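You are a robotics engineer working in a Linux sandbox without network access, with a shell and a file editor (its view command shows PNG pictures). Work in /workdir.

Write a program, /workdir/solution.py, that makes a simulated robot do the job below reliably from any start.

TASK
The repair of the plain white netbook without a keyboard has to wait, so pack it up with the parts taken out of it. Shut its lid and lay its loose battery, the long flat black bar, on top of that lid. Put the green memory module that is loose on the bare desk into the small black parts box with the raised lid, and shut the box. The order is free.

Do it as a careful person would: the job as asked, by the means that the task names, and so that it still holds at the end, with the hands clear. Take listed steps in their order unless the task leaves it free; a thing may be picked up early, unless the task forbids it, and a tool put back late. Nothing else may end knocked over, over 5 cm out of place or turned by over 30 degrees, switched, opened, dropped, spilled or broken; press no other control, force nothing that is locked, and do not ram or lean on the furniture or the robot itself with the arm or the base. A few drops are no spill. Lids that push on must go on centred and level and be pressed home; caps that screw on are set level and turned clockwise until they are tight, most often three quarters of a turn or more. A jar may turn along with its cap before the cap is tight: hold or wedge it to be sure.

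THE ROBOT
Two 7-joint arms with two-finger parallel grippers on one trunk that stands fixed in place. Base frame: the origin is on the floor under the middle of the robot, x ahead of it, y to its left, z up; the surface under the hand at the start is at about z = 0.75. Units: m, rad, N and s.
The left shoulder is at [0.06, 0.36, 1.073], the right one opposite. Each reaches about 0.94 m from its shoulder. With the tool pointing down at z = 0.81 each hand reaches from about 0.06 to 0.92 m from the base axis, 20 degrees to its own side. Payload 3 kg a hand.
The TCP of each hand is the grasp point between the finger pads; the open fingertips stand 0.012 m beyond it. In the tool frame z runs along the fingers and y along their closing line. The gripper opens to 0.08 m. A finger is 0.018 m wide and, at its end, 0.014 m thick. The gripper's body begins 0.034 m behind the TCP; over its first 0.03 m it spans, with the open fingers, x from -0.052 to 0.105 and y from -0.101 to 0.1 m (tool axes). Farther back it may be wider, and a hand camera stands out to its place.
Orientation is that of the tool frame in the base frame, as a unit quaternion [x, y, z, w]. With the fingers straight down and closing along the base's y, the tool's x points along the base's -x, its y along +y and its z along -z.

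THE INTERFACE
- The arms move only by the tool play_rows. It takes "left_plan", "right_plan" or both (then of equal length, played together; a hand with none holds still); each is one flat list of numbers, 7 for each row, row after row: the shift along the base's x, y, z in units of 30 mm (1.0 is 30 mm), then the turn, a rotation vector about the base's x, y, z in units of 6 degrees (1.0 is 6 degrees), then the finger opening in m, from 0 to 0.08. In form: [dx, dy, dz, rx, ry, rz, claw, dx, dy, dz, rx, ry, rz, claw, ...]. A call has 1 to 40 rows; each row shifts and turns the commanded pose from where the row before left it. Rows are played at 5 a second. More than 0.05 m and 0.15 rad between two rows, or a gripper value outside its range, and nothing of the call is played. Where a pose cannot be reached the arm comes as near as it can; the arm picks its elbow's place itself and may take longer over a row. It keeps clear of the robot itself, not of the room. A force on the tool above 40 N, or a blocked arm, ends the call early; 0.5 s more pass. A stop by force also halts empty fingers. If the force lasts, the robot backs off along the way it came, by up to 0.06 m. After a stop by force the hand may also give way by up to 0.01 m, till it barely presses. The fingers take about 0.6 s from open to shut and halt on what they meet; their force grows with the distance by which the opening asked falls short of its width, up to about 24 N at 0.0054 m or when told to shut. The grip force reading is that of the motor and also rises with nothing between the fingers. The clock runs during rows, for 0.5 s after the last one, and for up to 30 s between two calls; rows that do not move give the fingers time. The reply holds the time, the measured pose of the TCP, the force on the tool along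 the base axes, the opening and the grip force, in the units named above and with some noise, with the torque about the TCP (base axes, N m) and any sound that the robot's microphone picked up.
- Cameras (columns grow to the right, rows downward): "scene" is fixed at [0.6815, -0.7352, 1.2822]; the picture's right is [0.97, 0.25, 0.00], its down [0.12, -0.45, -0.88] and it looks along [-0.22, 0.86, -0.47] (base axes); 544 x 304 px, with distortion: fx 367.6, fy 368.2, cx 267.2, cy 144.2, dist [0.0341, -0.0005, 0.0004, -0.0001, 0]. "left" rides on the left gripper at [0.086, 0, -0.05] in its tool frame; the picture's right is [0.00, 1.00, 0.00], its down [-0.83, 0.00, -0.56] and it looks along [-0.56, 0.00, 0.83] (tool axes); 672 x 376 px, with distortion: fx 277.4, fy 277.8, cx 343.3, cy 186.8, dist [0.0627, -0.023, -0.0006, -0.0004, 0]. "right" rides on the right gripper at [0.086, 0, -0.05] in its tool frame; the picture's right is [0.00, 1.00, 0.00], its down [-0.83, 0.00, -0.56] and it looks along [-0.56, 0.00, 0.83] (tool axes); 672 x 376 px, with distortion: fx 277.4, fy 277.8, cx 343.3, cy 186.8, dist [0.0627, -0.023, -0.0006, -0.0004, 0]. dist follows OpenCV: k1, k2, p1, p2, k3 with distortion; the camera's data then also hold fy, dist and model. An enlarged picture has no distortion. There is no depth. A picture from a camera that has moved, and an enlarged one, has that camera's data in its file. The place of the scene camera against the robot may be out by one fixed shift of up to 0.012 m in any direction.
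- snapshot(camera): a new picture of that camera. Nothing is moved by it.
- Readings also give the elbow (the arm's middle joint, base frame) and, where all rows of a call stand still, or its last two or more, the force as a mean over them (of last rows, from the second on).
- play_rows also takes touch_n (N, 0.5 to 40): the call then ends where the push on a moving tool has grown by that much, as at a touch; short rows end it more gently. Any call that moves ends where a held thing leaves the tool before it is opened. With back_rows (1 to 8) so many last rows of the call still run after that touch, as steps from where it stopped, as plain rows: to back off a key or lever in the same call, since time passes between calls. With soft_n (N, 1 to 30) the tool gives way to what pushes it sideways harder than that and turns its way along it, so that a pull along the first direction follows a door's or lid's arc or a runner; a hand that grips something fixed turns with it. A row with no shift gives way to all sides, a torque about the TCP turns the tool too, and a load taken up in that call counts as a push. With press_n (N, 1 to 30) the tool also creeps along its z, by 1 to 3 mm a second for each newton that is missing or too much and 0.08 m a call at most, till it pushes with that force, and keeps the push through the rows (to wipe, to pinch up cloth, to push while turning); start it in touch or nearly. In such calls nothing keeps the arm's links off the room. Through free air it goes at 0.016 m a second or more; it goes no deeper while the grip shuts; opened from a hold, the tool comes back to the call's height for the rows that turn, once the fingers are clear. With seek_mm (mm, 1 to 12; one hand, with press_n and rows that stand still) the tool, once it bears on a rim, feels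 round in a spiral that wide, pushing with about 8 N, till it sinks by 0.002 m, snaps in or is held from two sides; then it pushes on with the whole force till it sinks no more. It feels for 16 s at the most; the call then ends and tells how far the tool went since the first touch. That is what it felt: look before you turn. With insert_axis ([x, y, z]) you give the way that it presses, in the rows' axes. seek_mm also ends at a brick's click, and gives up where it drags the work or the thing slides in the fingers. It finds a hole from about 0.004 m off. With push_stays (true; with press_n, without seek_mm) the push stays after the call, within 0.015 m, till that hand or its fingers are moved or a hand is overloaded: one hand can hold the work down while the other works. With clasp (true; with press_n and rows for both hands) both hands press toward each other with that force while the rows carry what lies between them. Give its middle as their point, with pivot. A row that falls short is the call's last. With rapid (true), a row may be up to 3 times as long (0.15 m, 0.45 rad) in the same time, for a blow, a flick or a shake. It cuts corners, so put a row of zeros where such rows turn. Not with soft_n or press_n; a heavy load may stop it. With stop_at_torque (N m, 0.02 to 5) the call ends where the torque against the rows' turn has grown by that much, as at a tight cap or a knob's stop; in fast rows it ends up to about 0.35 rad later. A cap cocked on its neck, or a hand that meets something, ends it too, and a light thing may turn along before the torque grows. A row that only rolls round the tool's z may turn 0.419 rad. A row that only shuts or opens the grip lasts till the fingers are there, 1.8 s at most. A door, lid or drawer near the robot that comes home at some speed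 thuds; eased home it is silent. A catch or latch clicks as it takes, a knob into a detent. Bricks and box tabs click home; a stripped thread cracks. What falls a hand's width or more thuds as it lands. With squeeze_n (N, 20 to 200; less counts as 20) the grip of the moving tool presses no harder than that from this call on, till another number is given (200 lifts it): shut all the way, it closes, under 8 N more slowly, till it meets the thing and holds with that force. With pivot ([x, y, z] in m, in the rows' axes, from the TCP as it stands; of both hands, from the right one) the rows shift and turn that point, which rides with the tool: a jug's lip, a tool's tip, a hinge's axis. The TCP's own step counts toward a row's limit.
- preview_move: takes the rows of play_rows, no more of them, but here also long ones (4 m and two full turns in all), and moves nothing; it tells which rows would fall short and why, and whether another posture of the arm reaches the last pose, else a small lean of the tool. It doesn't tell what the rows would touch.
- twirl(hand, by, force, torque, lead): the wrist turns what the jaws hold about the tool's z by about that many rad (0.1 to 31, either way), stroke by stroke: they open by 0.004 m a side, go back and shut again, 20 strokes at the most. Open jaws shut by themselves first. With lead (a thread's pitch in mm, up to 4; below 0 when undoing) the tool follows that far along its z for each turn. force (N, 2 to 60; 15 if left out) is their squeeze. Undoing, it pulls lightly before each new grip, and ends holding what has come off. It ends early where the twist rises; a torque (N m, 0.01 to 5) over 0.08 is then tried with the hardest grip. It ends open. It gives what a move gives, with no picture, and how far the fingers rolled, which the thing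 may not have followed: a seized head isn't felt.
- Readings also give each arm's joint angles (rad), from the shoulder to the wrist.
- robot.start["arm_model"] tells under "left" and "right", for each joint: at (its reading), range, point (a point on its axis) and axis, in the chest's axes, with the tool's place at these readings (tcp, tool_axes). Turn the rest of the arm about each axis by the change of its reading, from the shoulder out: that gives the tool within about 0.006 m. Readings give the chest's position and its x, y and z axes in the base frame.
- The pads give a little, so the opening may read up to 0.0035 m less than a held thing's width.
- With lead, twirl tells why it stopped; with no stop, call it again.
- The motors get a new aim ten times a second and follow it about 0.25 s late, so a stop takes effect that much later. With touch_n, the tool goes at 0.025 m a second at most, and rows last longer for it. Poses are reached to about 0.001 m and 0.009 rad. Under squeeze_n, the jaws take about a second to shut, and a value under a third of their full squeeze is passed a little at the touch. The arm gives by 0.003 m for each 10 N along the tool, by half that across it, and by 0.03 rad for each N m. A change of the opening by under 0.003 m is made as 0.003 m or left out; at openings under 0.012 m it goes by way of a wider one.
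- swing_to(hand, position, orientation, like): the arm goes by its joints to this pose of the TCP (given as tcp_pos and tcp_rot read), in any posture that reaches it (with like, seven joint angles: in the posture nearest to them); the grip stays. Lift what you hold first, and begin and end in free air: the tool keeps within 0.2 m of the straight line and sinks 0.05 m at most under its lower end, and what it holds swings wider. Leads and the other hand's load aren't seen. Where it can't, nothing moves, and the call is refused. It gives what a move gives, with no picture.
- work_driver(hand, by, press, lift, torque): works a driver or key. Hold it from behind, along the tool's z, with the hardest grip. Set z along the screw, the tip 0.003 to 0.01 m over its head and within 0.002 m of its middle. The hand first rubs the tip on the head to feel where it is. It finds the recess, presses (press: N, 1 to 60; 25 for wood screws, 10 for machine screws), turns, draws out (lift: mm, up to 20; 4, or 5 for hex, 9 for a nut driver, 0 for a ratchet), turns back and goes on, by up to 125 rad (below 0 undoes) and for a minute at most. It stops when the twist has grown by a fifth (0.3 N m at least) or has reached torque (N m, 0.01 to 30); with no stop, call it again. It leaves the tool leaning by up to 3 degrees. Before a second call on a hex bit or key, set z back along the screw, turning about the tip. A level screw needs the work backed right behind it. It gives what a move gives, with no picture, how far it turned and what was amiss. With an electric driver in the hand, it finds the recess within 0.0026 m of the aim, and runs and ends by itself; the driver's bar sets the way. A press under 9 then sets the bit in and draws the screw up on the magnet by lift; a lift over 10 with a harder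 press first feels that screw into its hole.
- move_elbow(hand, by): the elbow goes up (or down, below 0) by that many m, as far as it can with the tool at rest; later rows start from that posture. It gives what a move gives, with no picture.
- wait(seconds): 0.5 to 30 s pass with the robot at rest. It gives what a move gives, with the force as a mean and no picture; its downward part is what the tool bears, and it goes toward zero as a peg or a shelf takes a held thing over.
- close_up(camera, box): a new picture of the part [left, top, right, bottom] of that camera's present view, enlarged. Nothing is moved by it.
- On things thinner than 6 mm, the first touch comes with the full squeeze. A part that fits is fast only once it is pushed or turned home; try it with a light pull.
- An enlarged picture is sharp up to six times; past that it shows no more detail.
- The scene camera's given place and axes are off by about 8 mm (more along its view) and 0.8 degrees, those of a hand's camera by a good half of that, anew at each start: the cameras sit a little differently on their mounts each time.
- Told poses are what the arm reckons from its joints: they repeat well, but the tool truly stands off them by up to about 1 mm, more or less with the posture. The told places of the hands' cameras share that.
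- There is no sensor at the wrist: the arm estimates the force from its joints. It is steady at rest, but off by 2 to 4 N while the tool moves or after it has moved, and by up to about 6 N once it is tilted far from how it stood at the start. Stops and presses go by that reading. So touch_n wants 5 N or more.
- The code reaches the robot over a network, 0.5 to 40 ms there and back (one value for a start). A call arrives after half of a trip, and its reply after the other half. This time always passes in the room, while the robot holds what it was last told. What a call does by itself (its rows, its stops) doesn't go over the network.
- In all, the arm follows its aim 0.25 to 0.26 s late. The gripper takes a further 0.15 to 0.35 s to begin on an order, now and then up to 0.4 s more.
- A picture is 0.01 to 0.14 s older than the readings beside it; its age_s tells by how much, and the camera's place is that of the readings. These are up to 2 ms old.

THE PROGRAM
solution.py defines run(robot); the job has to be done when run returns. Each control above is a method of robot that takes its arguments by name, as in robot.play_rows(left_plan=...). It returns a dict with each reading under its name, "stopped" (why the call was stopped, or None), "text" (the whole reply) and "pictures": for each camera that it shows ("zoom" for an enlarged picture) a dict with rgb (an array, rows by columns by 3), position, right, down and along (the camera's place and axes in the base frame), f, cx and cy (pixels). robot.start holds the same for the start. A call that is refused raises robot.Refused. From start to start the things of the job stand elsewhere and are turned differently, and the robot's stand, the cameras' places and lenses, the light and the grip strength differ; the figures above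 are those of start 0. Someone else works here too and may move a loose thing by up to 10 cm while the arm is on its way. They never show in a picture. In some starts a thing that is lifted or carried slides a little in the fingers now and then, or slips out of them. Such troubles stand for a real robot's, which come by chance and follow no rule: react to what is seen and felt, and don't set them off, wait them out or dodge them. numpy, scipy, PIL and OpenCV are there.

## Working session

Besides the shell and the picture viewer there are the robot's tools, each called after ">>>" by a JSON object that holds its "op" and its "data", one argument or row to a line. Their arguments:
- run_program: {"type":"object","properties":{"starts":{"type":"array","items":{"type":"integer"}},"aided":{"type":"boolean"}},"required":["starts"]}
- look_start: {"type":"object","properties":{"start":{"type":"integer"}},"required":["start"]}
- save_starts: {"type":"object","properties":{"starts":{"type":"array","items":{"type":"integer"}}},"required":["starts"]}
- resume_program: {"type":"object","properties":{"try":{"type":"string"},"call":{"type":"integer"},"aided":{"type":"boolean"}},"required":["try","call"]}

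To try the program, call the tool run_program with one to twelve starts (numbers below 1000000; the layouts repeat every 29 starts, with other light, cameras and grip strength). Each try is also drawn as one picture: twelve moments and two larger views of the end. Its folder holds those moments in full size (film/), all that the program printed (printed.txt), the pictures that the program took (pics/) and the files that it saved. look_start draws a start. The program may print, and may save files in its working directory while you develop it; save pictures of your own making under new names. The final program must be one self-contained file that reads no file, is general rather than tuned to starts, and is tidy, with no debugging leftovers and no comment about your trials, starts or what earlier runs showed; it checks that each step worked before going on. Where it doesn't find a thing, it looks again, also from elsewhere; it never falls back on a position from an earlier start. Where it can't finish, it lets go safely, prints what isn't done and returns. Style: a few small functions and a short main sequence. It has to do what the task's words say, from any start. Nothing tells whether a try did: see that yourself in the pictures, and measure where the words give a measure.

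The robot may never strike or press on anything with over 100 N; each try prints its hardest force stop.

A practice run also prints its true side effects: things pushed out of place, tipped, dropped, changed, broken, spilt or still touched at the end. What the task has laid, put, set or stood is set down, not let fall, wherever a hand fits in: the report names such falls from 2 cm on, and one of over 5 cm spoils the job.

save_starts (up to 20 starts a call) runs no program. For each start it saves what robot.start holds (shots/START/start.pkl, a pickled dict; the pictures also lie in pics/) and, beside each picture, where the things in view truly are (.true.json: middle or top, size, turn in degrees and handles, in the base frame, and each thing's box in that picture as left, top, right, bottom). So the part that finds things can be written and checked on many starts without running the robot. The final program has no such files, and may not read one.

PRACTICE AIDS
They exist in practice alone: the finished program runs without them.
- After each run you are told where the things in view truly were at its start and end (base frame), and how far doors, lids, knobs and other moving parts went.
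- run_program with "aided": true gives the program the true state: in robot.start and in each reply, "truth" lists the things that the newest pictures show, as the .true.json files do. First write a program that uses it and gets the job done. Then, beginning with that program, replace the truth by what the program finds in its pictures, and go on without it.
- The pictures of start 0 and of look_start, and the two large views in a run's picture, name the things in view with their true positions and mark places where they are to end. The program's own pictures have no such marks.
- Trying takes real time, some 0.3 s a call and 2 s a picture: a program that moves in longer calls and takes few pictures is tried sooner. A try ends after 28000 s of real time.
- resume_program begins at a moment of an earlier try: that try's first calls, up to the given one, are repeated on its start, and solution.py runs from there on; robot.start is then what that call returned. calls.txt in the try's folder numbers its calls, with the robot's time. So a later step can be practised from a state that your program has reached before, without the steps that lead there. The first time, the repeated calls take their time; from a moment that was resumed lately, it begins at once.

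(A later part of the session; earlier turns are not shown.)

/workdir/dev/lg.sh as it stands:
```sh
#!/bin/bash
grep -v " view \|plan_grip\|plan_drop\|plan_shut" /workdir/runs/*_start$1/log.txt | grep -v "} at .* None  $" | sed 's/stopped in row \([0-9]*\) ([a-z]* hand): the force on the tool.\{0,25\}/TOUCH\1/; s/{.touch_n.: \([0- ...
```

>>> {"op": "run_program", "data": {
  "starts": [414,424,433,427,408,406]
}}

```text
start 414: the program ran to its end; ended at 423 s after 142 calls; force stops 1, the hardest at 40 N; side effects: none; picture: runs/016_start414/film.png
truly, at the start (base frame, m): plain netbook lid middle [0.498, 0.272, 0.843], turned to 134.3 degrees (shut 0.0, open 115.0); netbook battery middle [0.6, -0.225, 0.759], turned 0.0 degrees; plain netbook middle [0.37, 0.202, 0.761], turned -61.0 degrees; memory module middle [0.39, -0.15, 0.752], turned -90.0 degrees; parts box middle [0.848, -0.02, 0.767], turned 45.0 degrees; parts box lid middle [0.801, 0.028, 0.835], turned to 99.0 degrees (shut 0.0, open 105.0); cross bit middle [0.63, -0.265, 0.758], turned -90.0 degrees; screw tin middle [0.443, -0.286, 0.764], turned -90.0 degrees; volume dial middle [0.728, 0.322, 0.869], turned to 60.0 degrees (shut 0.0, open 240.0); rubber pad middle [0.455, -0.314, 0.753], turned -5.0 degrees; disc lid middle [0.739, 0.232, 0.865], turned to -0.0 degrees (shut 0.0, open 80.0); precision screwdriver middle [0.63, -0.334, 0.761], turned -90.0 degrees; stickered netbook lid middle [0.548, -0.032, 0.782], turned to -0.0 degrees (shut 0.0, open 115.0); tuning dial middle [0.728, 0.142, 0.869], turned to 60.0 degrees (shut 0.0, open 240.0); mode switch middle [0.755, 0.329, 0.866], slid to 0.0 (shut 0.0, open 0.018); stickered netbook top cover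 middle [0.543, -0.033, 0.765], turned -80.0 degrees
truly, at the end (base frame, m): plain netbook lid middle [0.368, 0.2, 0.783], turned to -0.0 degrees (shut 0.0, open 115.0); netbook battery middle [0.368, 0.2, 0.797], turned 118.0 degrees; plain netbook middle [0.368, 0.2, 0.761], turned -62.0 degrees; memory module middle [0.851, -0.021, 0.76], turned -20.0 degrees; parts box middle [0.844, -0.025, 0.766], turned 48.0 degrees; parts box lid middle [0.844, -0.025, 0.784], turned to -0.0 degrees (shut 0.0, open 105.0); toothbrush middle [0.442, -0.533, 0.756], turned 21.0 degrees; dusting brush middle [0.418, -0.481, 0.756], turned 23.0 degrees; long flat screwdriver middle [0.484, -0.566, 0.763], turned 30.0 degrees; screw tin middle [0.443, -0.286, 0.764], turned -90.0 degrees; charging plug middle [0.636, -0.46, 0.756], turned 8.0 degrees; spare netbook keyboard middle [0.385, -0.78, 0.752], turned -86.0 degrees
truly, parts that move: plain netbook lid turns from 0 (shut) to 115 (open) degrees: 134.3 at the start, -0 to 134.3 on the way, -0 at the end; parts box lid turns from 0 (shut) to 105 (open) degrees: 99 at the start, -0 to 99 on the way, -0 at the end; volume dial turns from 0 (shut) to 240 (open) degrees: 60 at the start, 60 to 60 on the way, 60 at the end; disc lid turns from 0 (shut) to 80 (open) degrees: -0 at the start, -0 to -0 on the way, -0 at the end; stickered netbook lid turns from 0 (shut) to 115 (open) degrees: -0 at the start, -0 to -0 on the way, -0 at the end; tuning dial turns from 0 (shut) to 240 (open) degrees: 60 at the start, 60 to 60 on the way, 60 at the end; mode switch slides from 0 (shut) to 18 (open) mm: 0 at the start, 0 to 0 on the way, 0 at the end; plain netbook power button slides from 0 (shut) to 1 (open) mm: -0 at the start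, -0 to -0 on the way, -0 at the end

start 424: the program ran to its end; ended at 419 s after 142 calls; force stops 0; side effects: none; picture: runs/016_start424/film.png
truly, at the start (base frame, m): plain netbook lid middle [0.448, 0.272, 0.843], turned to 134.3 degrees (shut 0.0, open 115.0); netbook battery middle [0.55, -0.225, 0.759], turned 0.0 degrees; plain netbook middle [0.32, 0.202, 0.761], turned -61.0 degrees; memory module middle [0.34, -0.15, 0.752], turned -90.0 degrees; parts box middle [0.84, -0.063, 0.767], turned 165.0 degrees; parts box lid middle [0.819, -0.131, 0.836], turned to 104.4 degrees (shut 0.0, open 105.0); volume dial middle [0.678, 0.322, 0.869], turned to 60.0 degrees (shut 0.0, open 240.0); disc lid middle [0.689, 0.232, 0.865], turned to -0.0 degrees (shut 0.0, open 80.0); tuning dial middle [0.678, 0.142, 0.869], turned to 60.0 degrees (shut 0.0, open 240.0); mode switch middle [0.705, 0.329, 0.866], slid to 0.0 (shut 0.0, open 0.018); plain netbook power button middle [0.428, 0.139, 0.776], slid to -0.0 (shut 0.0, open 0.001); cross bit middle [0.58, -0.265, 0.758], turned -90.0 degrees; play button middle [0.706, 0.144, 0.863], slid to -0.0 (shut 0.0, open 0.002); power supply switch middle [0.721, -0.397, 0.837], turned to -12.0 degrees (shut -12.0, open 12.0); precision screwdriver middle [0.58, -0.334, 0.761], turned -90.0 degrees; plain netbook top cover middle [0.315, 0.199, 0.765], turned -61.0 degrees
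truly, at the end (base frame, m): plain netbook lid middle [0.318, 0.201, 0.783], turned to -0.0 degrees (shut 0.0, open 115.0); netbook battery middle [0.316, 0.203, 0.797], turned 98.0 degrees; plain netbook middle [0.318, 0.2, 0.761], turned -61.0 degrees; memory module middle [0.846, -0.065, 0.761], turned 82.0 degrees; parts box middle [0.835, -0.062, 0.767], turned 164.0 degrees; parts box lid middle [0.835, -0.062, 0.785], turned to -0.0 degrees (shut 0.0, open 105.0); toothbrush middle [0.392, -0.533, 0.756], turned 21.0 degrees; dusting brush middle [0.368, -0.481, 0.756], turned 23.0 degrees; long flat screwdriver middle [0.434, -0.566, 0.763], turned 30.0 degrees; charging plug middle [0.586, -0.46, 0.756], turned 8.0 degrees; screw tin middle [0.393, -0.286, 0.764], turned -90.0 degrees; volume dial middle [0.678, 0.322, 0.869], turned to 60.0 degrees (shut 0.0, open 240.0); precision screwdriver middle [0.58, -0.334, 0.761], turned -90.0 degrees; spare netbook keyboard middle [0.335, -0.78, 0.752], turned -86.0 degrees; power supply switch middle [0.721, -0.397, 0.837], turned to -12.0 degrees (shut -12.0, open 12.0)
truly, parts that move: plain netbook lid turns from 0 (shut) to 115 (open) degrees: 134.3 at the start, -0 to 134.3 on the way, -0 at the end; parts box lid turns from 0 (shut) to 105 (open) degrees: 104.4 at the start, -0 to 104.9 on the way, -0 at the end; volume dial turns from 0 (shut) to 240 (open) degrees: 60 at the start, 60 to 60 on the way, 60 at the end; disc lid turns from 0 (shut) to 80 (open) degrees: -0 at the start, -0 to -0 on the way, -0 at the end; tuning dial turns from 0 (shut) to 240 (open) degrees: 60 at the start, 60 to 60 on the way, 60 at the end; mode switch slides from 0 (shut) to 18 (open) mm: 0 at the start, 0 to 0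 on the way, 0 at the end; plain netbook power button slides from 0 (shut) to 1 (open) mm: -0 at the start, -0 to -0 on the way, -0 at the end; play button slides from 0 (shut) to 2 (open) mm: -0 at the start, -0 to -0 on the way, -0 at the end

start 433: the program ran to its end; ended at 497 s after 170 calls; force stops 0; side effects: none; picture: runs/016_start433/film.png
truly, at the start (base frame, m): plain netbook lid middle [0.448, 0.272, 0.843], turned to 134.3 degrees (shut 0.0, open 115.0); netbook battery middle [0.55, -0.225, 0.759], turned 0.0 degrees; plain netbook middle [0.32, 0.202, 0.761], turned -61.0 degrees; memory module middle [0.34, -0.15, 0.752], turned -90.0 degrees; parts box middle [0.81, -0.062, 0.767], turned 157.0 degrees; parts box lid middle [0.783, -0.123, 0.836], turned to 99.9 degrees (shut 0.0, open 105.0); volume dial middle [0.678, 0.322, 0.869], turned to 60.0 degrees (shut 0.0, open 240.0); disc lid middle [0.689, 0.232, 0.865], turned to -0.0 degrees (shut 0.0, open 80.0); cross bit middle [0.58, -0.265, 0.758], turned -90.0 degrees; power supply switch middle [0.721, -0.397, 0.837], turned to -12.0 degrees (shut -12.0, open 12.0); tuning dial middle [0.678, 0.142, 0.869], turned to 60.0 degrees (shut 0.0, open 240.0); mode switch middle [0.705, 0.329, 0.866], slid to 0.0 (shut 0.0, open 0.018); wire loop middle [0.688, -0.158, 0.752], turned -90.0 degrees; stickered netbook lid middle [0.498, -0.032, 0.782], turned to -0.0 degrees (shut 0.0, open 115.0); precision screwdriver middle [0.58, -0.334, 0.761], turned -90.0 degrees; play button middle [0.706, 0.144, 0.863], slid to -0.0 (shut 0.0, open 0.002)
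truly, at the end (base frame, m): plain netbook lid middle [0.317, 0.2, 0.783], turned to -0.0 degrees (shut 0.0, open 115.0); netbook battery middle [0.316, 0.199, 0.797], turned -63.0 degrees; plain netbook middle [0.317, 0.2, 0.761], turned -62.0 degrees; memory module middle [0.818, -0.063, 0.76], turned 86.0 degrees; parts box middle [0.808, -0.06, 0.767], turned 155.0 degrees; parts box lid middle [0.808, -0.06, 0.784], turned to -0.0 degrees (shut 0.0, open 105.0); toothbrush middle [0.392, -0.533, 0.756], turned 21.0 degrees; dusting brush middle [0.368, -0.481, 0.756], turned 23.0 degrees; long flat screwdriver middle [0.434, -0.566, 0.763], turned 30.0 degrees; charging plug middle [0.586, -0.46, 0.756], turned 8.0 degrees; screw tin middle [0.393, -0.286, 0.764], turned -90.0 degrees; volume dial middle [0.678, 0.322, 0.869], turned to 60.0 degrees (shut 0.0, open 240.0); precision screwdriver middle [0.58, -0.334, 0.761], turned -90.0 degrees; voltage dial middle [0.723, -0.472, 0.842], turned to 0.0 degrees (shut 0.0, open 240.0); spare netbook keyboard middle [0.335, -0.78, 0.752], turned -86.0 degrees; power supply switch middle [0.721, -0.397, 0.837], turned to -12.0 degrees (shut -12.0, open 12.0)
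truly, parts that move: plain netbook lid turns from 0 (shut) to 115 (open) degrees: 134.3 at the start, -0 to 134.3 on the way, -0 at the end; parts box lid turns from 0 (shut) to 105 (open) degrees: 99.9 at the start, -0 to 99.9 on the way, -0 at the end; volume dial turns from 0 (shut) to 240 (open) degrees: 60 at the start, 60 to 60 on the way, 60 at the end; disc lid turns from 0 (shut) to 80 (open) degrees: -0 at the start, -0 to -0 on the way, -0 at the end; power supply switch turns from -12 (shut) to 12 (open) degrees: -12 at the start, -12 to -12 on the way, -12 at the end; tuning dial turns from 0 (shut) to 240 (open) degrees: 60 at the start, 60 to 60 on the way, 60 at the end; mode switch slides from 0 (shut) to 18 (open) mm: 0 at the start, 0 to 0 on the way, 0 at the end; stickered netbook lid turns from 0 (shut) to 115 (open) degrees: -0 at the start, -0 to -0 on the way, -0 at the end
Setback: the battery is not in the fingers as planned

start 427: the program ran to its end; ended at 558 s after 184 calls; force stops 0; side effects: none; picture: runs/016_start427/film.png
truly, at the start (base frame, m): plain netbook lid middle [0.548, 0.272, 0.843], turned to 134.3 degrees (shut 0.0, open 115.0); netbook battery middle [0.65, -0.225, 0.759], turned 0.0 degrees; plain netbook middle [0.42, 0.202, 0.761], turned -61.0 degrees; memory module middle [0.44, -0.15, 0.752], turned -90.0 degrees; parts box middle [0.845, -0.001, 0.765], turned -11.0 degrees; parts box lid middle [0.857, 0.064, 0.835], turned to 100.0 degrees (shut 0.0, open 105.0); cross bit middle [0.68, -0.265, 0.758], turned -90.0 degrees; volume dial middle [0.778, 0.322, 0.869], turned to 60.0 degrees (shut 0.0, open 240.0); precision screwdriver middle [0.68, -0.334, 0.761], turned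 -90.0 degrees; disc lid middle [0.789, 0.232, 0.865], turned to -0.0 degrees (shut 0.0, open 80.0); plain netbook power button middle [0.528, 0.139, 0.776], slid to -0.0 (shut 0.0, open 0.001); screw tin middle [0.493, -0.286, 0.764], turned -90.0 degrees; power supply switch middle [0.821, -0.397, 0.837], turned to -12.0 degrees (shut -12.0, open 12.0); tuning dial middle [0.778, 0.142, 0.869], turned to 60.0 degrees (shut 0.0, open 240.0); plain netbook top cover middle [0.415, 0.199, 0.765], turned -61.0 degrees; mode switch middle [0.805, 0.329, 0.866], slid to 0.0 (shut 0.0, open 0.018)
truly, at the end (base frame, m): plain netbook lid middle [0.419, 0.2, 0.783], turned to -0.0 degrees (shut 0.0, open 115.0); netbook battery middle [0.419, 0.201, 0.797], turned 99.0 degrees; plain netbook middle [0.419, 0.2, 0.761], turned -62.0 degrees; memory module middle [0.847, -0.007, 0.759], turned -107.0 degrees; parts box middle [0.837, -0.003, 0.765], turned -11.0 degrees; parts box lid middle [0.837, -0.003, 0.783], turned to -0.0 degrees (shut 0.0, open 105.0); toothbrush middle [0.492, -0.533, 0.756], turned 21.0 degrees; dusting brush middle [0.468, -0.481, 0.756], turned 23.0 degrees; long flat screwdriver middle [0.534, -0.566, 0.763], turned 30.0 degrees; screw tin middle [0.493, -0.286, 0.764], turned -90.0 degrees; spare netbook keyboard middle [0.435, -0.78, 0.752], turned -86.0 degrees
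truly, parts that move: plain netbook lid turns from 0 (shut) to 115 (open) degrees: 134.3 at the start, -0 to 134.3 on the way, -0 at the end; parts box lid turns from 0 (shut) to 105 (open) degrees: 100 at the start, -0 to 100.4 on the way, -0 at the end; volume dial turns from 0 (shut) to 240 (open) degrees: 60 at the start, 60 to 60 on the way, 60 at the end; disc lid turns from 0 (shut) to 80 (open) degrees: -0 at the start, -0 to -0 on the way, -0 at the end; plain netbook power button slides from 0 (shut) to 1 (open) mm: -0 at the start, -0 to -0 on the way, -0 at the end; power supply switch turns from -12 (shut) to 12 (open) degrees: -12 at the start, -12 to -12 on the way, -12 at the end; tuning dial turns from 0 (shut) to 240 (open) degrees: 60 at the start, 60 to 60 on the way, 60 at the end; mode switch slides from 0 (shut) to 18 (open) mm: 0 at the start, 0 to 0 on the way, 0 at the end
Setback: the left arm stopped: stopped in row 16 (left hand): the force on the tool changed by as much as was asked; the commanded pose now lies on the row's line, as far along as the tool got
Setback: the left arm stopped: stopped in row 17 (left hand): the force on the tool changed by as much as was asked; the commanded pose now lies on the row's line, as far along as the tool got

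start 408: the program ran to its end; ended at 588 s after 204 calls; force stops 1, the hardest at 40 N; side effects: none; picture: runs/016_start408/film.png
truly, at the start (base frame, m): plain netbook lid middle [0.448, 0.272, 0.843], turned to 134.3 degrees (shut 0.0, open 115.0); netbook battery middle [0.55, -0.225, 0.759], turned 0.0 degrees; plain netbook middle [0.32, 0.202, 0.761], turned -61.0 degrees; memory module middle [0.34, -0.15, 0.752], turned -90.0 degrees; parts box middle [0.803, -0.074, 0.768], turned 138.0 degrees; parts box lid middle [0.752, -0.129, 0.832], turned to 104.5 degrees (shut 0.0, open 105.0); disc lid middle [0.689, 0.232, 0.865], turned to -0.0 degrees (shut 0.0, open 80.0); volume dial middle [0.678, 0.322, 0.869], turned to 60.0 degrees (shut 0.0, open 240.0); tuning dial middle [0.678, 0.142, 0.869], turned to 60.0 degrees (shut 0.0, open 240.0); mode switch middle [0.705, 0.329, 0.866], slid to 0.0 (shut 0.0, open 0.018); play button middle [0.706, 0.144, 0.863], slid to -0.0 (shut 0.0, open 0.002); cd radio middle [0.682, 0.232, 0.806], turned -90.0 degrees; plain netbook power button middle [0.428, 0.139, 0.776], slid to -0.0 (shut 0.0, open 0.001); carrying handle middle [0.754, 0.232, 0.85], turned to -0.0 degrees (shut 0.0, open 90.0); plain netbook top cover middle [0.315, 0.199, 0.765], turned -61.0 degrees; stickered netbook lid middle [0.498, -0.032, 0.782], turned to -0.0 degrees (shut 0.0, open 115.0)
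truly, at the end (base frame, m): plain netbook lid middle [0.318, 0.2, 0.783], turned to -0.0 degrees (shut 0.0, open 115.0); netbook battery middle [0.315, 0.199, 0.797], turned -42.0 degrees; plain netbook middle [0.318, 0.2, 0.761], turned -62.0 degrees; memory module middle [0.805, -0.079, 0.762], turned 30.0 degrees; parts box middle [0.803, -0.067, 0.768], turned 135.0 degrees; parts box lid middle [0.803, -0.067, 0.786], turned to -0.0 degrees (shut 0.0, open 105.0); toothbrush middle [0.392, -0.533, 0.756], turned 21.0 degrees; dusting brush middle [0.368, -0.481, 0.756], turned 23.0 degrees; long flat screwdriver middle [0.434, -0.566, 0.763], turned 30.0 degrees; charging plug middle [0.586, -0.46, 0.756], turned 8.0 degrees; screw tin middle [0.393, -0.286, 0.764], turned -90.0 degrees; volume dial middle [0.678, 0.322, 0.869], turned to 60.0 degrees (shut 0.0, open 240.0); precision screwdriver middle [0.58, -0.336, 0.761], turned -90.0 degrees; voltage dial middle [0.723, -0.472, 0.842], turned to 0.0 degrees (shut 0.0, open 240.0); spare netbook keyboard middle [0.335, -0.78, 0.752], turned -86.0 degrees; power supply switch middle [0.721, -0.397, 0.837], turned to -12.0 degrees (shut -12.0, open 12.0)
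truly, parts that move: plain netbook lid turns from 0 (shut) to 115 (open) degrees: 134.3 at the start, -0 to 134.3 on the way, -0 at the end; parts box lid turns from 0 (shut) to 105 (open) degrees: 104.5 at the start, -0 to 105 on the way, -0 at the end; disc lid turns from 0 (shut) to 80 (open) degrees: -0 at the start, -0 to -0 on the way, -0 at the end; volume dial turns from 0 (shut) to 240 (open) degrees: 60 at the start, 60 to 60 on the way, 60 at the end; tuning dial turns from 0 (shut) to 240 (open) degrees: 60 at the start, 60 to 60 on the way, 60 at the end; mode switch slides from 0 (shut) to 18 (open) mm: 0 at the start, 0 to 0 on the way, 0 at the end; play button slides from 0 (shut) to 2 (open) mm: -0 at the start, -0 to -0 on the way, -0 at the end; plain netbook power button slides from 0 (shut) to 1 (open) mm: -0 at the start, -0 to -0 on the way, -0 at the end
Setback: the right hand lost what it held
Setback: the memory module is not in the fingers as planned

start 406: the program ran to its end; ended at 1073 s after 371 calls; force stops 0; side effects: open netbook memory was dropped, not set down; memory module was let fall 8 cm into its place; picture: runs/016_start406/film.png
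truly, at the start (base frame, m): plain netbook lid middle [0.448, 0.272, 0.843], turned to 134.3 degrees (shut 0.0, open 115.0); netbook battery middle [0.55, -0.225, 0.759], turned 0.0 degrees; plain netbook middle [0.32, 0.202, 0.761], turned -61.0 degrees; memory module middle [0.34, -0.15, 0.752], turned -90.0 degrees; parts box middle [0.734, -0.015, 0.765], turned 65.0 degrees; parts box lid middle [0.674, 0.013, 0.835], turned to 100.0 degrees (shut 0.0, open 105.0); volume dial middle [0.678, 0.322, 0.869], turned to 60.0 degrees (shut 0.0, open 240.0); mode switch middle [0.705, 0.329, 0.866], slid to 0.0 (shut 0.0, open 0.018); disc lid middle [0.689, 0.232, 0.865], turned to -0.0 degrees (shut 0.0, open 80.0); tuning dial middle [0.678, 0.142, 0.869], turned to 60.0 degrees (shut 0.0, open 240.0); power supply switch middle [0.721, -0.397, 0.837], turned to -12.0 degrees (shut -12.0, open 12.0); cross bit middle [0.58, -0.265, 0.758], turned -90.0 degrees; play button middle [0.706, 0.144, 0.863], slid to -0.0 (shut 0.0, open 0.002); carrying handle middle [0.754, 0.232, 0.85], turned to -0.0 degrees (shut 0.0, open 90.0); stickered netbook lid middle [0.498, -0.032, 0.782], turned to -0.0 degrees (shut 0.0, open 115.0); wire loop middle [0.688, -0.158, 0.752], turned -90.0 degrees
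truly, at the end (base frame, m): plain netbook lid middle [0.318, 0.2, 0.783], turned to -0.0 degrees (shut 0.0, open 115.0); netbook battery middle [0.316, 0.199, 0.797], turned 98.0 degrees; plain netbook middle [0.318, 0.2, 0.761], turned -62.0 degrees; memory module middle [0.664, -0.095, 0.752], turned -45.0 degrees; parts box middle [0.734, -0.015, 0.765], turned 65.0 degrees; parts box lid middle [0.674, 0.013, 0.835], turned to 100.0 degrees (shut 0.0, open 105.0); toothbrush middle [0.392, -0.533, 0.756], turned 21.0 degrees; dusting brush middle [0.368, -0.481, 0.756], turned 23.0 degrees; long flat screwdriver middle [0.434, -0.566, 0.763], turned 30.0 degrees; charging plug middle [0.586, -0.46, 0.756], turned 8.0 degrees; screw tin middle [0.393, -0.286, 0.764], turned -90.0 degrees; volume dial middle [0.678, 0.322, 0.869], turned to 60.0 degrees (shut 0.0, open 240.0); precision screwdriver middle [0.58, -0.334, 0.761], turned -90.0 degrees; voltage dial middle [0.723, -0.472, 0.842], turned to 0.0 degrees (shut 0.0, open 240.0); spare netbook keyboard middle [0.335, -0.78, 0.752], turned -86.0 degrees
truly, parts that move: plain netbook lid turns from 0 (shut) to 115 (open) degrees: 134.3 at the start, -0 to 134.3 on the way, -0 at the end; parts box lid turns from 0 (shut) to 105 (open) degrees: 100 at the start, 100 to 100 on the way, 100 at the end; volume dial turns from 0 (shut) to 240 (open) degrees: 60 at the start, 60 to 60 on the way, 60 at the end; mode switch slides from 0 (shut) to 18 (open) mm: 0 at the start, 0 to 0 on the way, 0 at the end; disc lid turns from 0 (shut) to 80 (open) degrees: -0 at the start, -0 to -0 on the way, -0 at the end; tuning dial turns from 0 (shut) to 240 (open) degrees: 60 at the start, 60 to 60 on the way, 60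 at the end; power supply switch turns from -12 (shut) to 12 (open) degrees: -12 at the start, -12 to -12 on the way, -12 at the end; play button slides from 0 (shut) to 2 (open) mm: -0 at the start, -0 to -0 on the way, -0 at the end
Setback: the right hand lost what it held
Setback: the right hand lost what it held
Setback: a finger came down on something near the memory module
Setback: a finger came down on something near the memory module
Setback: a finger came down on something near the memory module
Setback: a finger came down on something near the memory module
Setback: a finger came down on something near the memory module
Setback: a finger came down on something near the memory module
Not done: put the memory module into the box
Not done: shut the box
```

```bash
cd /workdir/dev; ./lg.sh 406 200; echo; ./lg.sh 408
```

```text
 34 find netbook 6 views r 0.48 -> 200 [ 0.319 0.2 0.749 5.216 0.001 -0.004 2.34 ]
 50 find netbook 3 views r 0.13 -> 221 [ 0.319 0.201 0.748 5.219 -0.007 -0.008 2.328]
 88 play left t 102.7 tn12 at [ 0.321 0.197 0.801 -2.81 -0.036 0.043] F [0.0, -0.1, 2.9] open 0.0 TOUCH14
 90 play left t 104.2 tn16 at [ 0.321 0.197 0.8 -2.81 -0.036 0.043] F [1.0, 0.8, 3.0] open 0.0 TOUCH5
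 103 find netbook 3 views r 0.13 -> 206 [ 0.317 0.199 0.75 5.21 -0. -0.012 -0.06 ]
 108 find battery 6 views r 0.48 -> 147 [ 0.548 -0.227 0.743 0.001 0.001 0.003 -0. ]
 123 find battery 3 views r 0.13 -> 154 [ 0.551 -0.224 0.752 3.136 0.004 -0. 0. ]
 146 play right t 171.8 tn6 at [ 0.551 -0.225 0.763 -0.006 -0.004 0.002] F [-1.8, 0.4, 0.5] open 0.0702 TOUCH15
 147 play right t 173.2 tn10 at [ 0.551 -0.224 0.763 -0.008 0. 0. ] F [-1.4, 0.9, 0.4] open 0.0699 TOUCH4
 152 end_shift 0.000
 152 picked right offset 0.000 opening 0.070 pitch 0.00
 162 play right t 190.0 tn6 at [ 0.316 0.2 0.803 1.711 0.007 -0.001] F [-0.4, -1.0, -1.5] open 0.046 TOUCH14
 164 play right t 191.7 tn10 at [0.317 0.2 0.803 1.711 0.007 0.002] F [-0.3, -0.7, -1.4] open 0.046 TOUCH6
 185 find netbook 3 views r 0.13 -> 209 [ 0.316 0.199 0.749 2.067 0.009 -0.003 -0.043]
 186 find battery 3 views r 0.13 -> 136 [ 0.315 0.199 0.778 1.721 0.001 -0.001 0. ]
 190 find box 6 views r 0.48 -> 122 [ 0.734 -0.012 0.75 1.134 0.004 0.006 1.741]
 219 find box 6 views r 0.13 -> 174 [ 0.733 -0.014 0.75 1.135 -0.001 0.005 1.744]
 221 find module 6 views r 0.48 -> 36 [ 0.332 -0.149 0.742 1.566 0.001 -0. 0. ]
 235 find module 3 views r 0.13 -> 70 [ 0.342 -0.149 0.745 1.567 -0. 0. -0. ]
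 256 play right t 300.8 tn6 at [ 0.342 -0.159 0.762 1.568 -0. -0.003] F [-2.1, -0.7, 0.6] open 0.0538 TOUCH13
 257 play right t 302.1 tn10 at [ 0.343 -0.159 0.762 1.568 -0. -0.003] F [-1.9, -1.2, 1.0] open 0.0538 TOUCH4
 260 end_shift 0.003
 260 picked right offset 0.010 opening 0.054 pitch 0.00
 263 play right t 308.4 {} at [ 0.408 -0.154 0.816 1.799 -0.019 0.002] F [-0.4, 0.5, 0.3] open 0.0 SLIP 
 263 PRINT Setback: the right hand lost what it held
 290 find box 6 views r 0.13 -> 182 [ 0.733 -0.014 0.75 1.131 0.004 0.002 1.728]
 304 find module 3 views r 0.13 -> 54 [ 0.366 -0.148 0.745 1.353 0.001 0.001 -0. ]
 329 play right t 391.3 tn6 at [ 0.365 -0.158 0.763 1.353 0.001 -0.002] F [-1.6, 0.6, -0.3] open 0.0538 TOUCH12
 330 play right t 392.7 tn10 at [ 0.365 -0.158 0.763 1.355 0. 0. ] F [-1.9, 0.0, 0.7] open 0.0536 TOUCH4
 333 end_shift 0.001
 333 picked right offset 0.010 opening 0.054 pitch 0.00
 338 play right t 401.7 {} at [ 0.679 -0.131 0.863 2.7 -0.059 0.056] F [-1.0, -0.6, 1.4] open 0.0 SLIP 
 338 PRINT Setback: the right hand lost what it held
 366 find box 6 views r 0.13 -> 169 [ 0.733 -0.014 0.75 1.137 -0.002 0.005 1.744]
 394 find module 6 views r 0.13 -> 118 [ 0.663 -0.094 0.745 2.357 -0. -0.001 0. ]
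 412 play right t 506.8 tn6 at [ 0.676 -0.113 0.809 2.359 -0.172 0.173] F [-1.7, 0.8, 1.1] open 0.046 TOUCH4
 414 play right t 508.4 tn6 at [ 0.676 -0.112 0.807 2.363 -0.17 0.167] F [-0.9, 3.3, 1.1] open 0.046 TOUCH5
 416 play right t 510.8 tn10 at [ 0.676 -0.111 0.802 2.364 -0.151 0.15 ] F [-1.5, -0.5, 0.9] open 0.046 TOUCH9
 416 PRINT Setback: a finger came down on something near the module
 444 find box 6 views r 0.13 -> 176 [ 0.733 -0.014 0.75 1.133 -0.003 0.007 1.743]
 469 find module 6 views r 0.13 -> 125 [ 0.663 -0.095 0.742 2.363 0. -0.001 0. ]
 487 play right t 616.4 tn6 at [ 0.676 -0.114 0.81 2.364 -0.178 0.173] F [-0.4, 0.7, 1.6] open 0.046 TOUCH4
 488 play right t 618.1 tn6 at [ 0.676 -0.113 0.807 2.367 -0.174 0.164] F [-0.4, 1.6, 1.8] open 0.046 TOUCH6
 490 play right t 620.1 tn10 at [ 0.676 -0.113 0.805 2.367 -0.162 0.159] F [-0.6, 2.8, 4.2] open 0.046 TOUCH8
 490 PRINT Setback: a finger came down on something near the module
 519 find box 6 views r 0.13 -> 161 [ 0.733 -0.014 0.75 1.135 -0.003 0.006 1.748]
 544 find module 6 views r 0.13 -> 123 [ 0.663 -0.095 0.743 2.36 0. -0.001 -0. ]
 563 play right t 728.2 tn6 at [ 0.68 -0.11 0.804 2.36 -0.169 0.163] F [0.0, 0.9, 2.3] open 0.0377 TOUCH5
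 564 play right t 729.7 tn6 at [ 0.679 -0.11 0.802 2.363 -0.168 0.16 ] F [-2.1, 2.3, 3.7] open 0.0377 TOUCH5
 565 play right t 731.7 tn10 at [ 0.68 -0.109 0.8 2.364 -0.16 0.154] F [-1.6, 1.6, 3.1] open 0.0377 TOUCH7
 565 PRINT Setback: a finger came down on something near the module
 590 find box 6 views r 0.13 -> 167 [ 0.733 -0.014 0.75 1.132 0. 0.003 1.732]
 615 find module 6 views r 0.13 -> 122 [ 0.664 -0.095 0.743 2.36 -0. -0.001 -0. ]
 634 play right t 838.8 tn6 at [ 0.677 -0.113 0.809 2.362 -0.181 0.172] F [-0.5, -0.2, 0.6] open 0.046 TOUCH4
 635 play right t 840.1 tn6 at [ 0.677 -0.113 0.807 2.365 -0.177 0.166] F [0.0, -1.7, 0.6] open 0.046 TOUCH4
 636 play right t 842.2 tn10 at [ 0.677 -0.113 0.805 2.366 -0.168 0.155] F [-0.6, 0.6, 2.8] open 0.046 TOUCH8
 636 PRINT Setback: a finger came down on something near the module
 660 find box 6 views r 0.13 -> 173 [ 0.733 -0.014 0.75 1.136 -0.004 0.005 1.745]
 683 find module 6 views r 0.13 -> 121 [ 0.664 -0.095 0.743 2.359 -0. -0.001 0. ]
 700 play right t 949.2 tn6 at [ 0.677 -0.113 0.808 2.365 -0.166 0.172] F [-0.9, -0.1, 1.7] open 0.046 TOUCH4
 701 play right t 950.6 tn6 at [ 0.677 -0.112 0.807 2.365 -0.171 0.163] F [-0.4, 0.3, 3.1] open 0.046 TOUCH5
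 703 play right t 953.1 tn10 at [ 0.678 -0.113 0.803 2.366 -0.15 0.146] F [0.3, -0.6, 1.7] open 0.046 TOUCH9
 703 PRINT Setback: a finger came down on something near the module
 723 find box 6 views r 0.13 -> 177 [ 0.733 -0.014 0.75 1.133 0.001 0.004 1.733]
 745 find module 6 views r 0.13 -> 123 [ 0.663 -0.095 0.741 2.359 0. -0.001 0. ]
 761 play right t 1061.0 tn6 at [ 0.675 -0.113 0.809 2.358 -0.178 0.173] F [-0.9, 0.3, 0.8] open 0.046 TOUCH4
 762 play right t 1062.5 tn6 at [ 0.676 -0.113 0.807 2.362 -0.175 0.165] F [-1.5, 1.1, 1.5] open 0.046 TOUCH5
 763 play right t 1064.2 tn10 at [ 0.676 -0.113 0.806 2.367 -0.17 0.16 ] F [-1.0, 0.8, 2.2] open 0.046 TOUCH6
 763 PRINT Setback: a finger came down on something near the module
 763 PRINT Not done: put the module into the box
 763 PRINT Not done: shut the box
 766 end

 33 find netbook 6 views r 0.48 -> 213 [ 0.318 0.201 0.752 5.214 0.001 -0. 2.351]
 49 find netbook 3 views r 0.13 -> 215 [ 0.318 0.201 0.75 5.216 -0.006 -0.005 2.333]
 89 play left t 106.9 tn12 at [ 0.321 0.196 0.8 0.376 -0.019 0.037] F [-0.3, 3.6, 2.4] open 0.0 TOUCH13
 90 play left t 108.0 tn16 at [ 0.321 0.196 0.8 0.376 -0.019 0.037] F [-1.5, 2.1, 3.0] open 0.0 TOUCH3
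 105 find netbook 3 views r 0.13 -> 214 [ 0.315 0.199 0.751 2.062 0.002 -0.007 -0.019]
 110 find battery 6 views r 0.48 -> 147 [ 0.549 -0.227 0.74 3.143 0.003 0.001 0. ]
 125 find battery 3 views r 0.13 -> 156 [ 0.55 -0.224 0.751 0.005 0.004 -0. -0. ]
 149 play right t 171.7 tn6 at [ 0.551 -0.228 0.762 0.004 -0.002 -0. ] F [2.5, 0.1, -0.3] open 0.062 TOUCH14
 150 play right t 173.2 tn10 at [ 0.551 -0.228 0.762 0.004 -0.002 -0. ] F [0.6, 0.6, 0.4] open 0.062 TOUCH5
 154 end_shift 0.000
 154 picked right offset 0.000 opening 0.062 pitch 0.00
 155 play right t 178.7 {} at [ 0.55 -0.228 0.825 0.004 0.004 0.002] F [0.7, 0.1, -1.2] open 0.0359 SLIP 
 155 PRINT Setback: the right hand lost what it held
 173 find netbook 3 views r 0.13 -> 214 [ 0.316 0.199 0.751 2.063 0.002 -0.007 -0.019]
 188 find battery 3 views r 0.13 -> 156 [ 0.549 -0.23 0.751 0.027 0.005 0. -0. ]
 210 play right t 239.8 tn6 at [ 0.531 -0.231 0.762 3.176 -0. 0.004] F [0.6, 0.6, 1.2] open 0.0696 TOUCH13
 211 play right t 241.4 tn10 at [ 0.531 -0.23 0.762 3.176 0.002 0. ] F [0.8, 2.1, 0.1] open 0.0696 TOUCH5
 215 end_shift 0.000
 215 picked right offset -0.018 opening 0.070 pitch 0.00
 231 play right t 260.8 tn6 at [ 0.303 0.211 0.804 2.414 0.002 -0.007] F [0.6, 0.5, -0.9] open 0.0459 TOUCH13
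 232 play right t 262.5 tn10 at [ 0.303 0.212 0.804 2.414 0.001 -0.003] F [1.4, -0.3, -0.7] open 0.0459 TOUCH6
 250 find netbook 3 views r 0.13 -> 213 [ 0.317 0.199 0.751 5.205 0.003 -0.009 -0.028]
 251 find battery 3 views r 0.13 -> 138 [ 0.313 0.199 0.782 2.42 0.004 -0.003 -0. ]
 254 find box 6 views r 0.48 -> 85 [ 0.804 -0.074 0.751 2.405 0.011 0.005 1.85 ]
 281 find box 6 views r 0.13 -> 209 [ 0.802 -0.075 0.751 2.408 0.018 0.007 1.868]
 283 find module 6 views r 0.48 -> 21 [ 0.331 -0.15 0.743 1.571 0.001 -0. 0. ]
 296 find module 3 views r 0.13 -> 69 [ 0.342 -0.149 0.743 1.576 -0. 0. 0. ]
 320 play right t 370.4 tn6 at [ 0.343 -0.169 0.762 1.574 0. -0. ] F [1.7, 2.1, 0.7] open 0.0539 TOUCH12
 321 play right t 371.8 tn10 at [ 0.343 -0.169 0.762 1.574 0. -0. ] F [1.2, 1.2, 0.5] open 0.0539 TOUCH4
 325 PRINT Setback: the module is not in the fingers as planned
 353 find box 6 views r 0.13 -> 195 [ 0.802 -0.075 0.751 2.41 0.012 0.004 1.866]
 366 find module 3 views r 0.13 -> 25 [ 0.265 -0.218 0.744 1.332 0.002 -0.001 0. ]
 387 play right t 463.2 tn6 at [ 0.266 -0.214 0.764 1.337 -0.057 -0.242] F [1.6, 1.4, 0.6] open 0.054 TOUCH12
 387 play right t 464.3 tn10 at [ 0.266 -0.215 0.764 1.337 -0.057 -0.239] F [1.4, 0.6, 1.5] open 0.054 TOUCH3
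 391 end_shift 0.010
 391 picked right offset 0.000 opening 0.054 pitch 0.25
 408 play right t 484.5 tn6 at [ 0.808 -0.077 0.78 3.704 0.109 -0.16 ] F [1.8, 1.4, 1.0] open 0.0298 TOUCH15
 412 play right t 486.9 tn10 at [ 0.807 -0.077 0.776 3.706 0.107 -0.155] F [1.9, 0.9, 1.1] open 0.0298 TOUCH10
 448 find box 6 views r 0.13 -> 200 [ 0.801 -0.07 0.751 2.373 0.02 0.01 1.848]
 450 find module 6 views r 0.13 -> 122 [ 0.802 -0.078 0.76 0.533 0.003 0.001 0. ]
 453 find box 6 views r 0.13 -> 210 [ 0.801 -0.07 0.751 2.374 0.021 0.01 1.851]
 487 play right t 579.7 tn12 at [ 0.794 -0.063 0.8 0.633 0.048 0.022] F [2.6, 0.5, 1.5] open 0.0 TOUCH13
 489 play right t 581.2 tn16 at [ 0.795 -0.063 0.8 0.633 0.048 0.022] F [1.3, 0.5, 0.6] open 0.0 TOUCH5
 493 end
```

```bash
cd /workdir/dev; for s in 414 433 427; do echo == $s; ./lg.sh $s; done
```

```text
== 414
 31 find netbook 6 views r 0.48 -> 218 [ 0.37 0.202 0.753 5.213 0.002 -0. 2.347]
 47 find netbook 3 views r 0.13 -> 203 [ 0.37 0.202 0.752 5.212 -0.002 -0.006 2.331]
 100 play left t 104.5 tn12 at [ 0.37 0.203 0.8 -2.494 0.001 -0.008] F [0.7, 0.5, 0.2] open 0.0 TOUCH14
 101 play left t 105.9 tn16 at [ 0.37 0.203 0.8 -2.496 0.001 -0.008] F [-0.2, -0.9, 0.8] open 0.0 TOUCH5
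 113 find netbook 3 views r 0.13 -> 208 [ 0.368 0.199 0.752 2.066 -0.002 -0.011 0.01 ]
 116 find battery 6 views r 0.48 -> 160 [ 0.601 -0.227 0.75 -0.008 0.002 0.001 -0. ]
 130 find battery 3 views r 0.13 -> 151 [ 0.601 -0.225 0.752 -0.002 -0.001 0.001 0. ]
 160 play right t 172.9 tn6 at [ 0.601 -0.23 0.762 -0.002 0.004 0.002] F [0.6, -0.7, 1.6] open 0.0619 TOUCH14
 161 play right t 174.4 tn10 at [ 0.601 -0.23 0.763 -0.002 0.004 0.002] F [1.3, -1.2, 0.3] open 0.0619 TOUCH5
 164 end_shift 0.000
 164 picked right offset 0.000 opening 0.062 pitch 0.00
 179 play right t 193.6 tn6 at [ 0.368 0.2 0.804 2.074 0.005 -0.003] F [-0.4, 0.6, -1.3] open 0.0458 TOUCH14
 182 play right t 195.4 tn10 at [0.368 0.201 0.803 2.065 0.004 0.002] F [-0.5, 0.1, -0.4] open 0.0458 TOUCH6
 200 find netbook 3 views r 0.13 -> 208 [ 0.367 0.199 0.752 2.067 -0.003 -0.011 0.016]
 203 find battery 3 views r 0.13 -> 91 [ 0.368 0.2 0.792 2.068 0.004 -0.002 -0. ]
 209 find box 6 views r 0.48 -> 86 [ 0.853 -0.022 0.751 0.788 0.001 0.004 1.789]
 237 find box 6 views r 0.13 -> 257 [ 0.849 -0.02 0.752 0.783 0. -0.009 1.76 ]
 240 find module 6 views r 0.48 -> 37 [ 0.394 -0.152 0.753 1.575 0.001 0. -0. ]
 253 find module 3 views r 0.13 -> 67 [ 0.392 -0.15 0.747 1.572 0.001 -0.001 0. ]
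 272 play right t 304.5 tn6 at [ 0.392 -0.17 0.762 1.568 -0.003 0. ] F [-1.5, 1.0, -0.2] open 0.054 TOUCH12
 273 play right t 305.8 tn10 at [ 0.393 -0.17 0.762 1.568 -0.003 0. ] F [-2.1, 0.4, 1.4] open 0.054 TOUCH4
 279 end_shift 0.014
 279 picked right offset 0.019 opening 0.054 pitch 0.00
 291 play right t 322.9 tn6 at [ 0.865 -0.03 0.786 2.707 0.396 0.222] F [-0.7, -0.2, 0.8] open 0.0298 TOUCH16
 296 play right t 325.8 tn10 at [ 0.865 -0.031 0.782 2.707 0.396 0.222] F [-0.1, -0.7, 1.9] open 0.0298 TOUCH12
 330 find box 6 views r 0.13 -> 264 [ 0.845 -0.025 0.752 0.821 -0.003 -0.009 1.738]
 331 find module 6 views r 0.13 -> 82 [ 0.852 -0.02 0.769 2.752 -0. -0. 0. ]
 335 find box 6 views r 0.13 -> 255 [ 0.845 -0.025 0.752 0.82 -0.003 -0.009 1.737]
 374 play right t 412.0 tn12 at [ 0.818 -0.055 0.799 2.516 0.151 0.044] F [-1.0, -0.9, 2.2] open 0.0 TOUCH18
 378 play right t 414.5 tn16 at [ 0.817 -0.054 0.799 2.516 0.151 0.044] F [-1.3, -0.7, 2.4] open 0.0 TOUCH10
 382 end
== 433
 33 find netbook 6 views r 0.48 -> 191 [ 0.319 0.2 0.75 5.22 0.004 -0.008 2.347]
 51 find netbook 3 views r 0.13 -> 244 [ 0.319 0.202 0.749 5.224 -0.008 -0.001 2.331]
 101 play left t 103.4 tn12 at [ 0.323 0.196 0.8 -2.763 -0.028 0.017] F [0.2, 1.6, 2.4] open 0.0 TOUCH13
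 102 play left t 104.6 tn16 at [ 0.323 0.196 0.8 -2.763 -0.028 0.017] F [0.0, 1.7, 2.2] open 0.0 TOUCH3
 117 find netbook 3 views r 0.13 -> 204 [ 0.316 0.2 0.75 2.067 0.005 -0.001 -0.034]
 119 find battery 6 views r 0.48 -> 135 [ 0.548 -0.229 0.74 0.001 0. -0. 0. ]
 138 find battery 3 views r 0.13 -> 145 [ 0.549 -0.226 0.757 3.144 0.005 -0. 0. ]
 165 play right t 170.3 tn6 at [ 0.549 -0.225 0.78 0.004 -0. 0.002] F [0.2, -0.1, 2.8] open 0.07 TOUCH4
 166 play right t 171.9 tn10 at [ 0.549 -0.226 0.78 0.006 -0.002 0.008] F [0.4, -0.2, -0.4] open 0.0702 TOUCH5
 170 PRINT Setback: the battery is not in the fingers as planned
 184 find netbook 3 views r 0.13 -> 205 [ 0.315 0.199 0.75 2.067 0.004 -0.003 -0.027]
 201 find battery 3 views r 0.13 -> 89 [ 0.523 -0.208 0.758 -0.011 0.002 0.001 0. ]
 237 play left t 253.1 tn6 at [ 0.559 -0.214 0.762 -0.012 -0.002 0.004] F [-1.3, 0.9, 0.9] open 0.0618 TOUCH19
 239 play left t 254.9 tn10 at [ 0.559 -0.214 0.762 -0.012 0. 0. ] F [-0.6, 0.3, 1.4] open 0.0618 TOUCH6
 243 end_shift 0.000
 243 picked left offset -0.036 opening 0.062 pitch 0.00
 255 play left t 273.6 tn6 at [ 0.333 0.168 0.804 -1.075 0.003 -0.002] F [-0.7, 0.6, 0.0] open 0.0462 TOUCH13
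 256 play left t 274.6 tn10 at [ 0.333 0.168 0.803 -1.075 0.002 -0.001] F [0.2, 0.6, -0.7] open 0.0462 TOUCH2
 270 find netbook 3 views r 0.13 -> 205 [ 0.316 0.2 0.75 2.067 0.004 -0.002 -0.032]
 271 find battery 3 views r 0.13 -> 102 [ 0.315 0.196 0.787 2.058 0.003 -0.002 0. ]
 274 find box 6 views r 0.48 -> 94 [ 0.812 -0.061 0.749 2.742 0.013 0. 1.731]
 302 find box 6 views r 0.13 -> 135 [ 0.809 -0.063 0.752 2.746 0.006 -0.002 1.749]
 304 find module 6 views r 0.48 -> 38 [ 0.33 -0.152 0.746 1.579 0.001 -0. -0. ]
 319 find module 3 views r 0.13 -> 71 [ 0.34 -0.151 0.745 1.568 -0. 0.001 -0. ]
 339 play right t 378.8 tn6 at [ 0.341 -0.161 0.762 1.571 0.003 0. ] F [2.4, -2.3, 0.3] open 0.0539 TOUCH12
 339 play right t 380.1 tn10 at [ 0.341 -0.161 0.762 1.574 0. -0. ] F [3.0, -2.3, 1.2] open 0.0539 TOUCH4
 343 end_shift 0.007
 343 picked right offset 0.010 opening 0.054 pitch 0.00
 359 play right t 399.5 tn6 at [ 0.816 -0.052 0.777 -1.635 0.191 -0.11 ] F [-0.2, -0.5, 2.4] open 0.0297 TOUCH16
 362 play right t 401.1 tn10 at [ 0.815 -0.053 0.776 -1.632 0.192 -0.105] F [1.2, -0.6, -0.5] open 0.0297 TOUCH5
 396 find box 6 views r 0.13 -> 154 [ 0.806 -0.061 0.751 2.721 0.007 -0.01 1.756]
 397 find module 6 views r 0.13 -> 97 [ 0.812 -0.062 0.763 1.514 -0.001 -0. 0. ]
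 400 find box 6 views r 0.13 -> 155 [ 0.806 -0.061 0.751 2.721 0.007 -0.009 1.755]
 435 play right t 488.1 tn12 at [ 0.792 -0.055 0.799 0.997 0.05 0.021] F [-0.1, 0.4, 1.0] open 0.0 TOUCH13
 437 play right t 490.2 tn16 at [ 0.793 -0.055 0.799 0.997 0.055 0.021] F [0.8, -2.4, 1.2] open 0.0 TOUCH8
 442 end
== 427
 29 find netbook 6 views r 0.48 -> 274 [ 0.42 0.199 0.75 5.216 -0.001 -0.008 2.335]
 46 find netbook 3 views r 0.13 -> 257 [ 0.42 0.2 0.75 5.219 -0.005 -0.006 2.327]
 91 play left t 104.1 tn12 at [ 0.419 0.203 0.801 -2.486 0.003 -0.003] F [-0.4, 1.6, 2.4] open 0.0 TOUCH15
 93 play left t 105.7 tn16 at [ 0.419 0.203 0.801 -2.488 0.003 -0.008] F [0.5, 1.7, 2.2] open 0.0 TOUCH5
 105 find netbook 3 views r 0.13 -> 206 [ 0.42 0.199 0.751 5.218 0.005 -0.01 -0.04 ]
 107 find battery 6 views r 0.48 -> 170 [ 0.65 -0.226 0.745 3.127 0.001 0.004 0. ]
 123 find battery 3 views r 0.13 -> 151 [ 0.649 -0.225 0.742 -0.008 0.003 0.001 -0. ]
 144 play right t 172.3 tn6 at [ 0.648 -0.225 0.762 -0.006 -0.002 0. ] F [-0.3, -0.6, 1.6] open 0.0701 TOUCH13
 145 play right t 173.8 tn10 at [ 0.648 -0.225 0.762 -0.008 -0.002 0. ] F [0.1, -0.2, 1.6] open 0.0701 TOUCH5
 149 end_shift 0.000
 149 picked right offset -0.000 opening 0.070 pitch 0.00
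 160 play right t 190.7 tn6 at [0.419 0.2 0.803 1.719 0.003 0. ] F [0.5, 0.7, 0.9] open 0.0458 TOUCH16
 162 play right t 192.4 tn10 at [0.42 0.201 0.803 1.719 0.001 0.002] F [0.3, 0.3, 1.5] open 0.0458 TOUCH6
 180 find netbook 3 views r 0.13 -> 206 [ 0.42 0.199 0.751 5.218 0.006 -0.011 -0.037]
 182 find battery 3 views r 0.13 -> 65 [ 0.419 0.198 0.787 1.731 0. 0.001 -0. ]
 184 find box 6 views r 0.48 -> 83 [0.845 0. 0.75 6.113 0.006 0.002 1.724]
 216 find box 6 views r 0.13 -> 188 [ 0.845 -0.001 0.75 6.103 -0.001 0.002 1.738]
 221 find module 6 views r 0.48 -> 33 [ 0.437 -0.149 0.742 1.559 0.001 -0.001 0. ]
 236 find module 3 views r 0.13 -> 66 [ 0.44 -0.15 0.736 1.569 0. -0.001 0. ]
 258 play right t 303.4 tn6 at [ 0.441 -0.14 0.762 1.565 -0.001 0.001] F [1.3, 0.1, 2.2] open 0.0538 TOUCH13
 258 play right t 304.7 tn10 at [ 0.441 -0.14 0.762 1.565 -0.001 0.001] F [0.9, -0.1, 1.6] open 0.0538 TOUCH4
 262 end_shift 0.001
 262 picked right offset -0.010 opening 0.054 pitch 0.00
 277 play right t 325.9 tn6 at [ 0.849 -0.003 0.79 1.305 0.338 0.391] F [0.3, -0.2, 1.0] open 0.0298 TOUCH15
 283 play right t 330.0 tn10 at [ 0.85 -0.003 0.777 1.314 0.337 0.401] F [0.6, -1.6, 2.3] open 0.0298 TOUCH17
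 315 find box 6 views r 0.13 -> 188 [ 0.837 -0.002 0.75 6.091 0. 0. 1.743]
 317 find module 6 views r 0.13 -> 130 [ 0.848 -0.008 0.762 1.277 -0.002 -0. 0. ]
 319 find box 6 views r 0.13 -> 188 [ 0.837 -0.002 0.75 6.091 0. 0.001 1.743]
 345 play left t 407.9 tn9 at [ 0.819 0.119 0.876 0.995 0.036 -0.074] F [0.7, 1.7, 1.6] open 0.0 TOUCH16
 345 PRINT Setback: the left arm stopped: TOUCH16s asked; the commanded pose now lies on the row's line, as far along as the tool got
 368 find box 6 views r 0.13 -> 189 [ 0.837 -0.002 0.75 6.094 -0.001 0.001 1.743]
 390 play left t 468.8 tn9 at [ 0.833 0.115 0.877 1.015 0.079 -0.114] F [0.2, 2.0, 1.7] open 0.0 TOUCH17
 390 PRINT Setback: the left arm stopped: TOUCH17s asked; the commanded pose now lies on the row's line, as far along as the tool got
 414 find box 6 views r 0.13 -> 187 [ 0.837 -0.002 0.75 6.092 -0.001 -0.001 1.741]
 450 play left t 548.0 tn12 at [ 0.797 0.005 0.8 -0.835 0.215 0.093] F [-0.8, 1.2, 3.2] open 0.0 TOUCH19
 452 play left t 550.8 tn16 at [ 0.797 0.004 0.8 -0.835 0.218 0.087] F [-1.3, 1.6, 3.5] open 0.0 TOUCH11
 456 end
```

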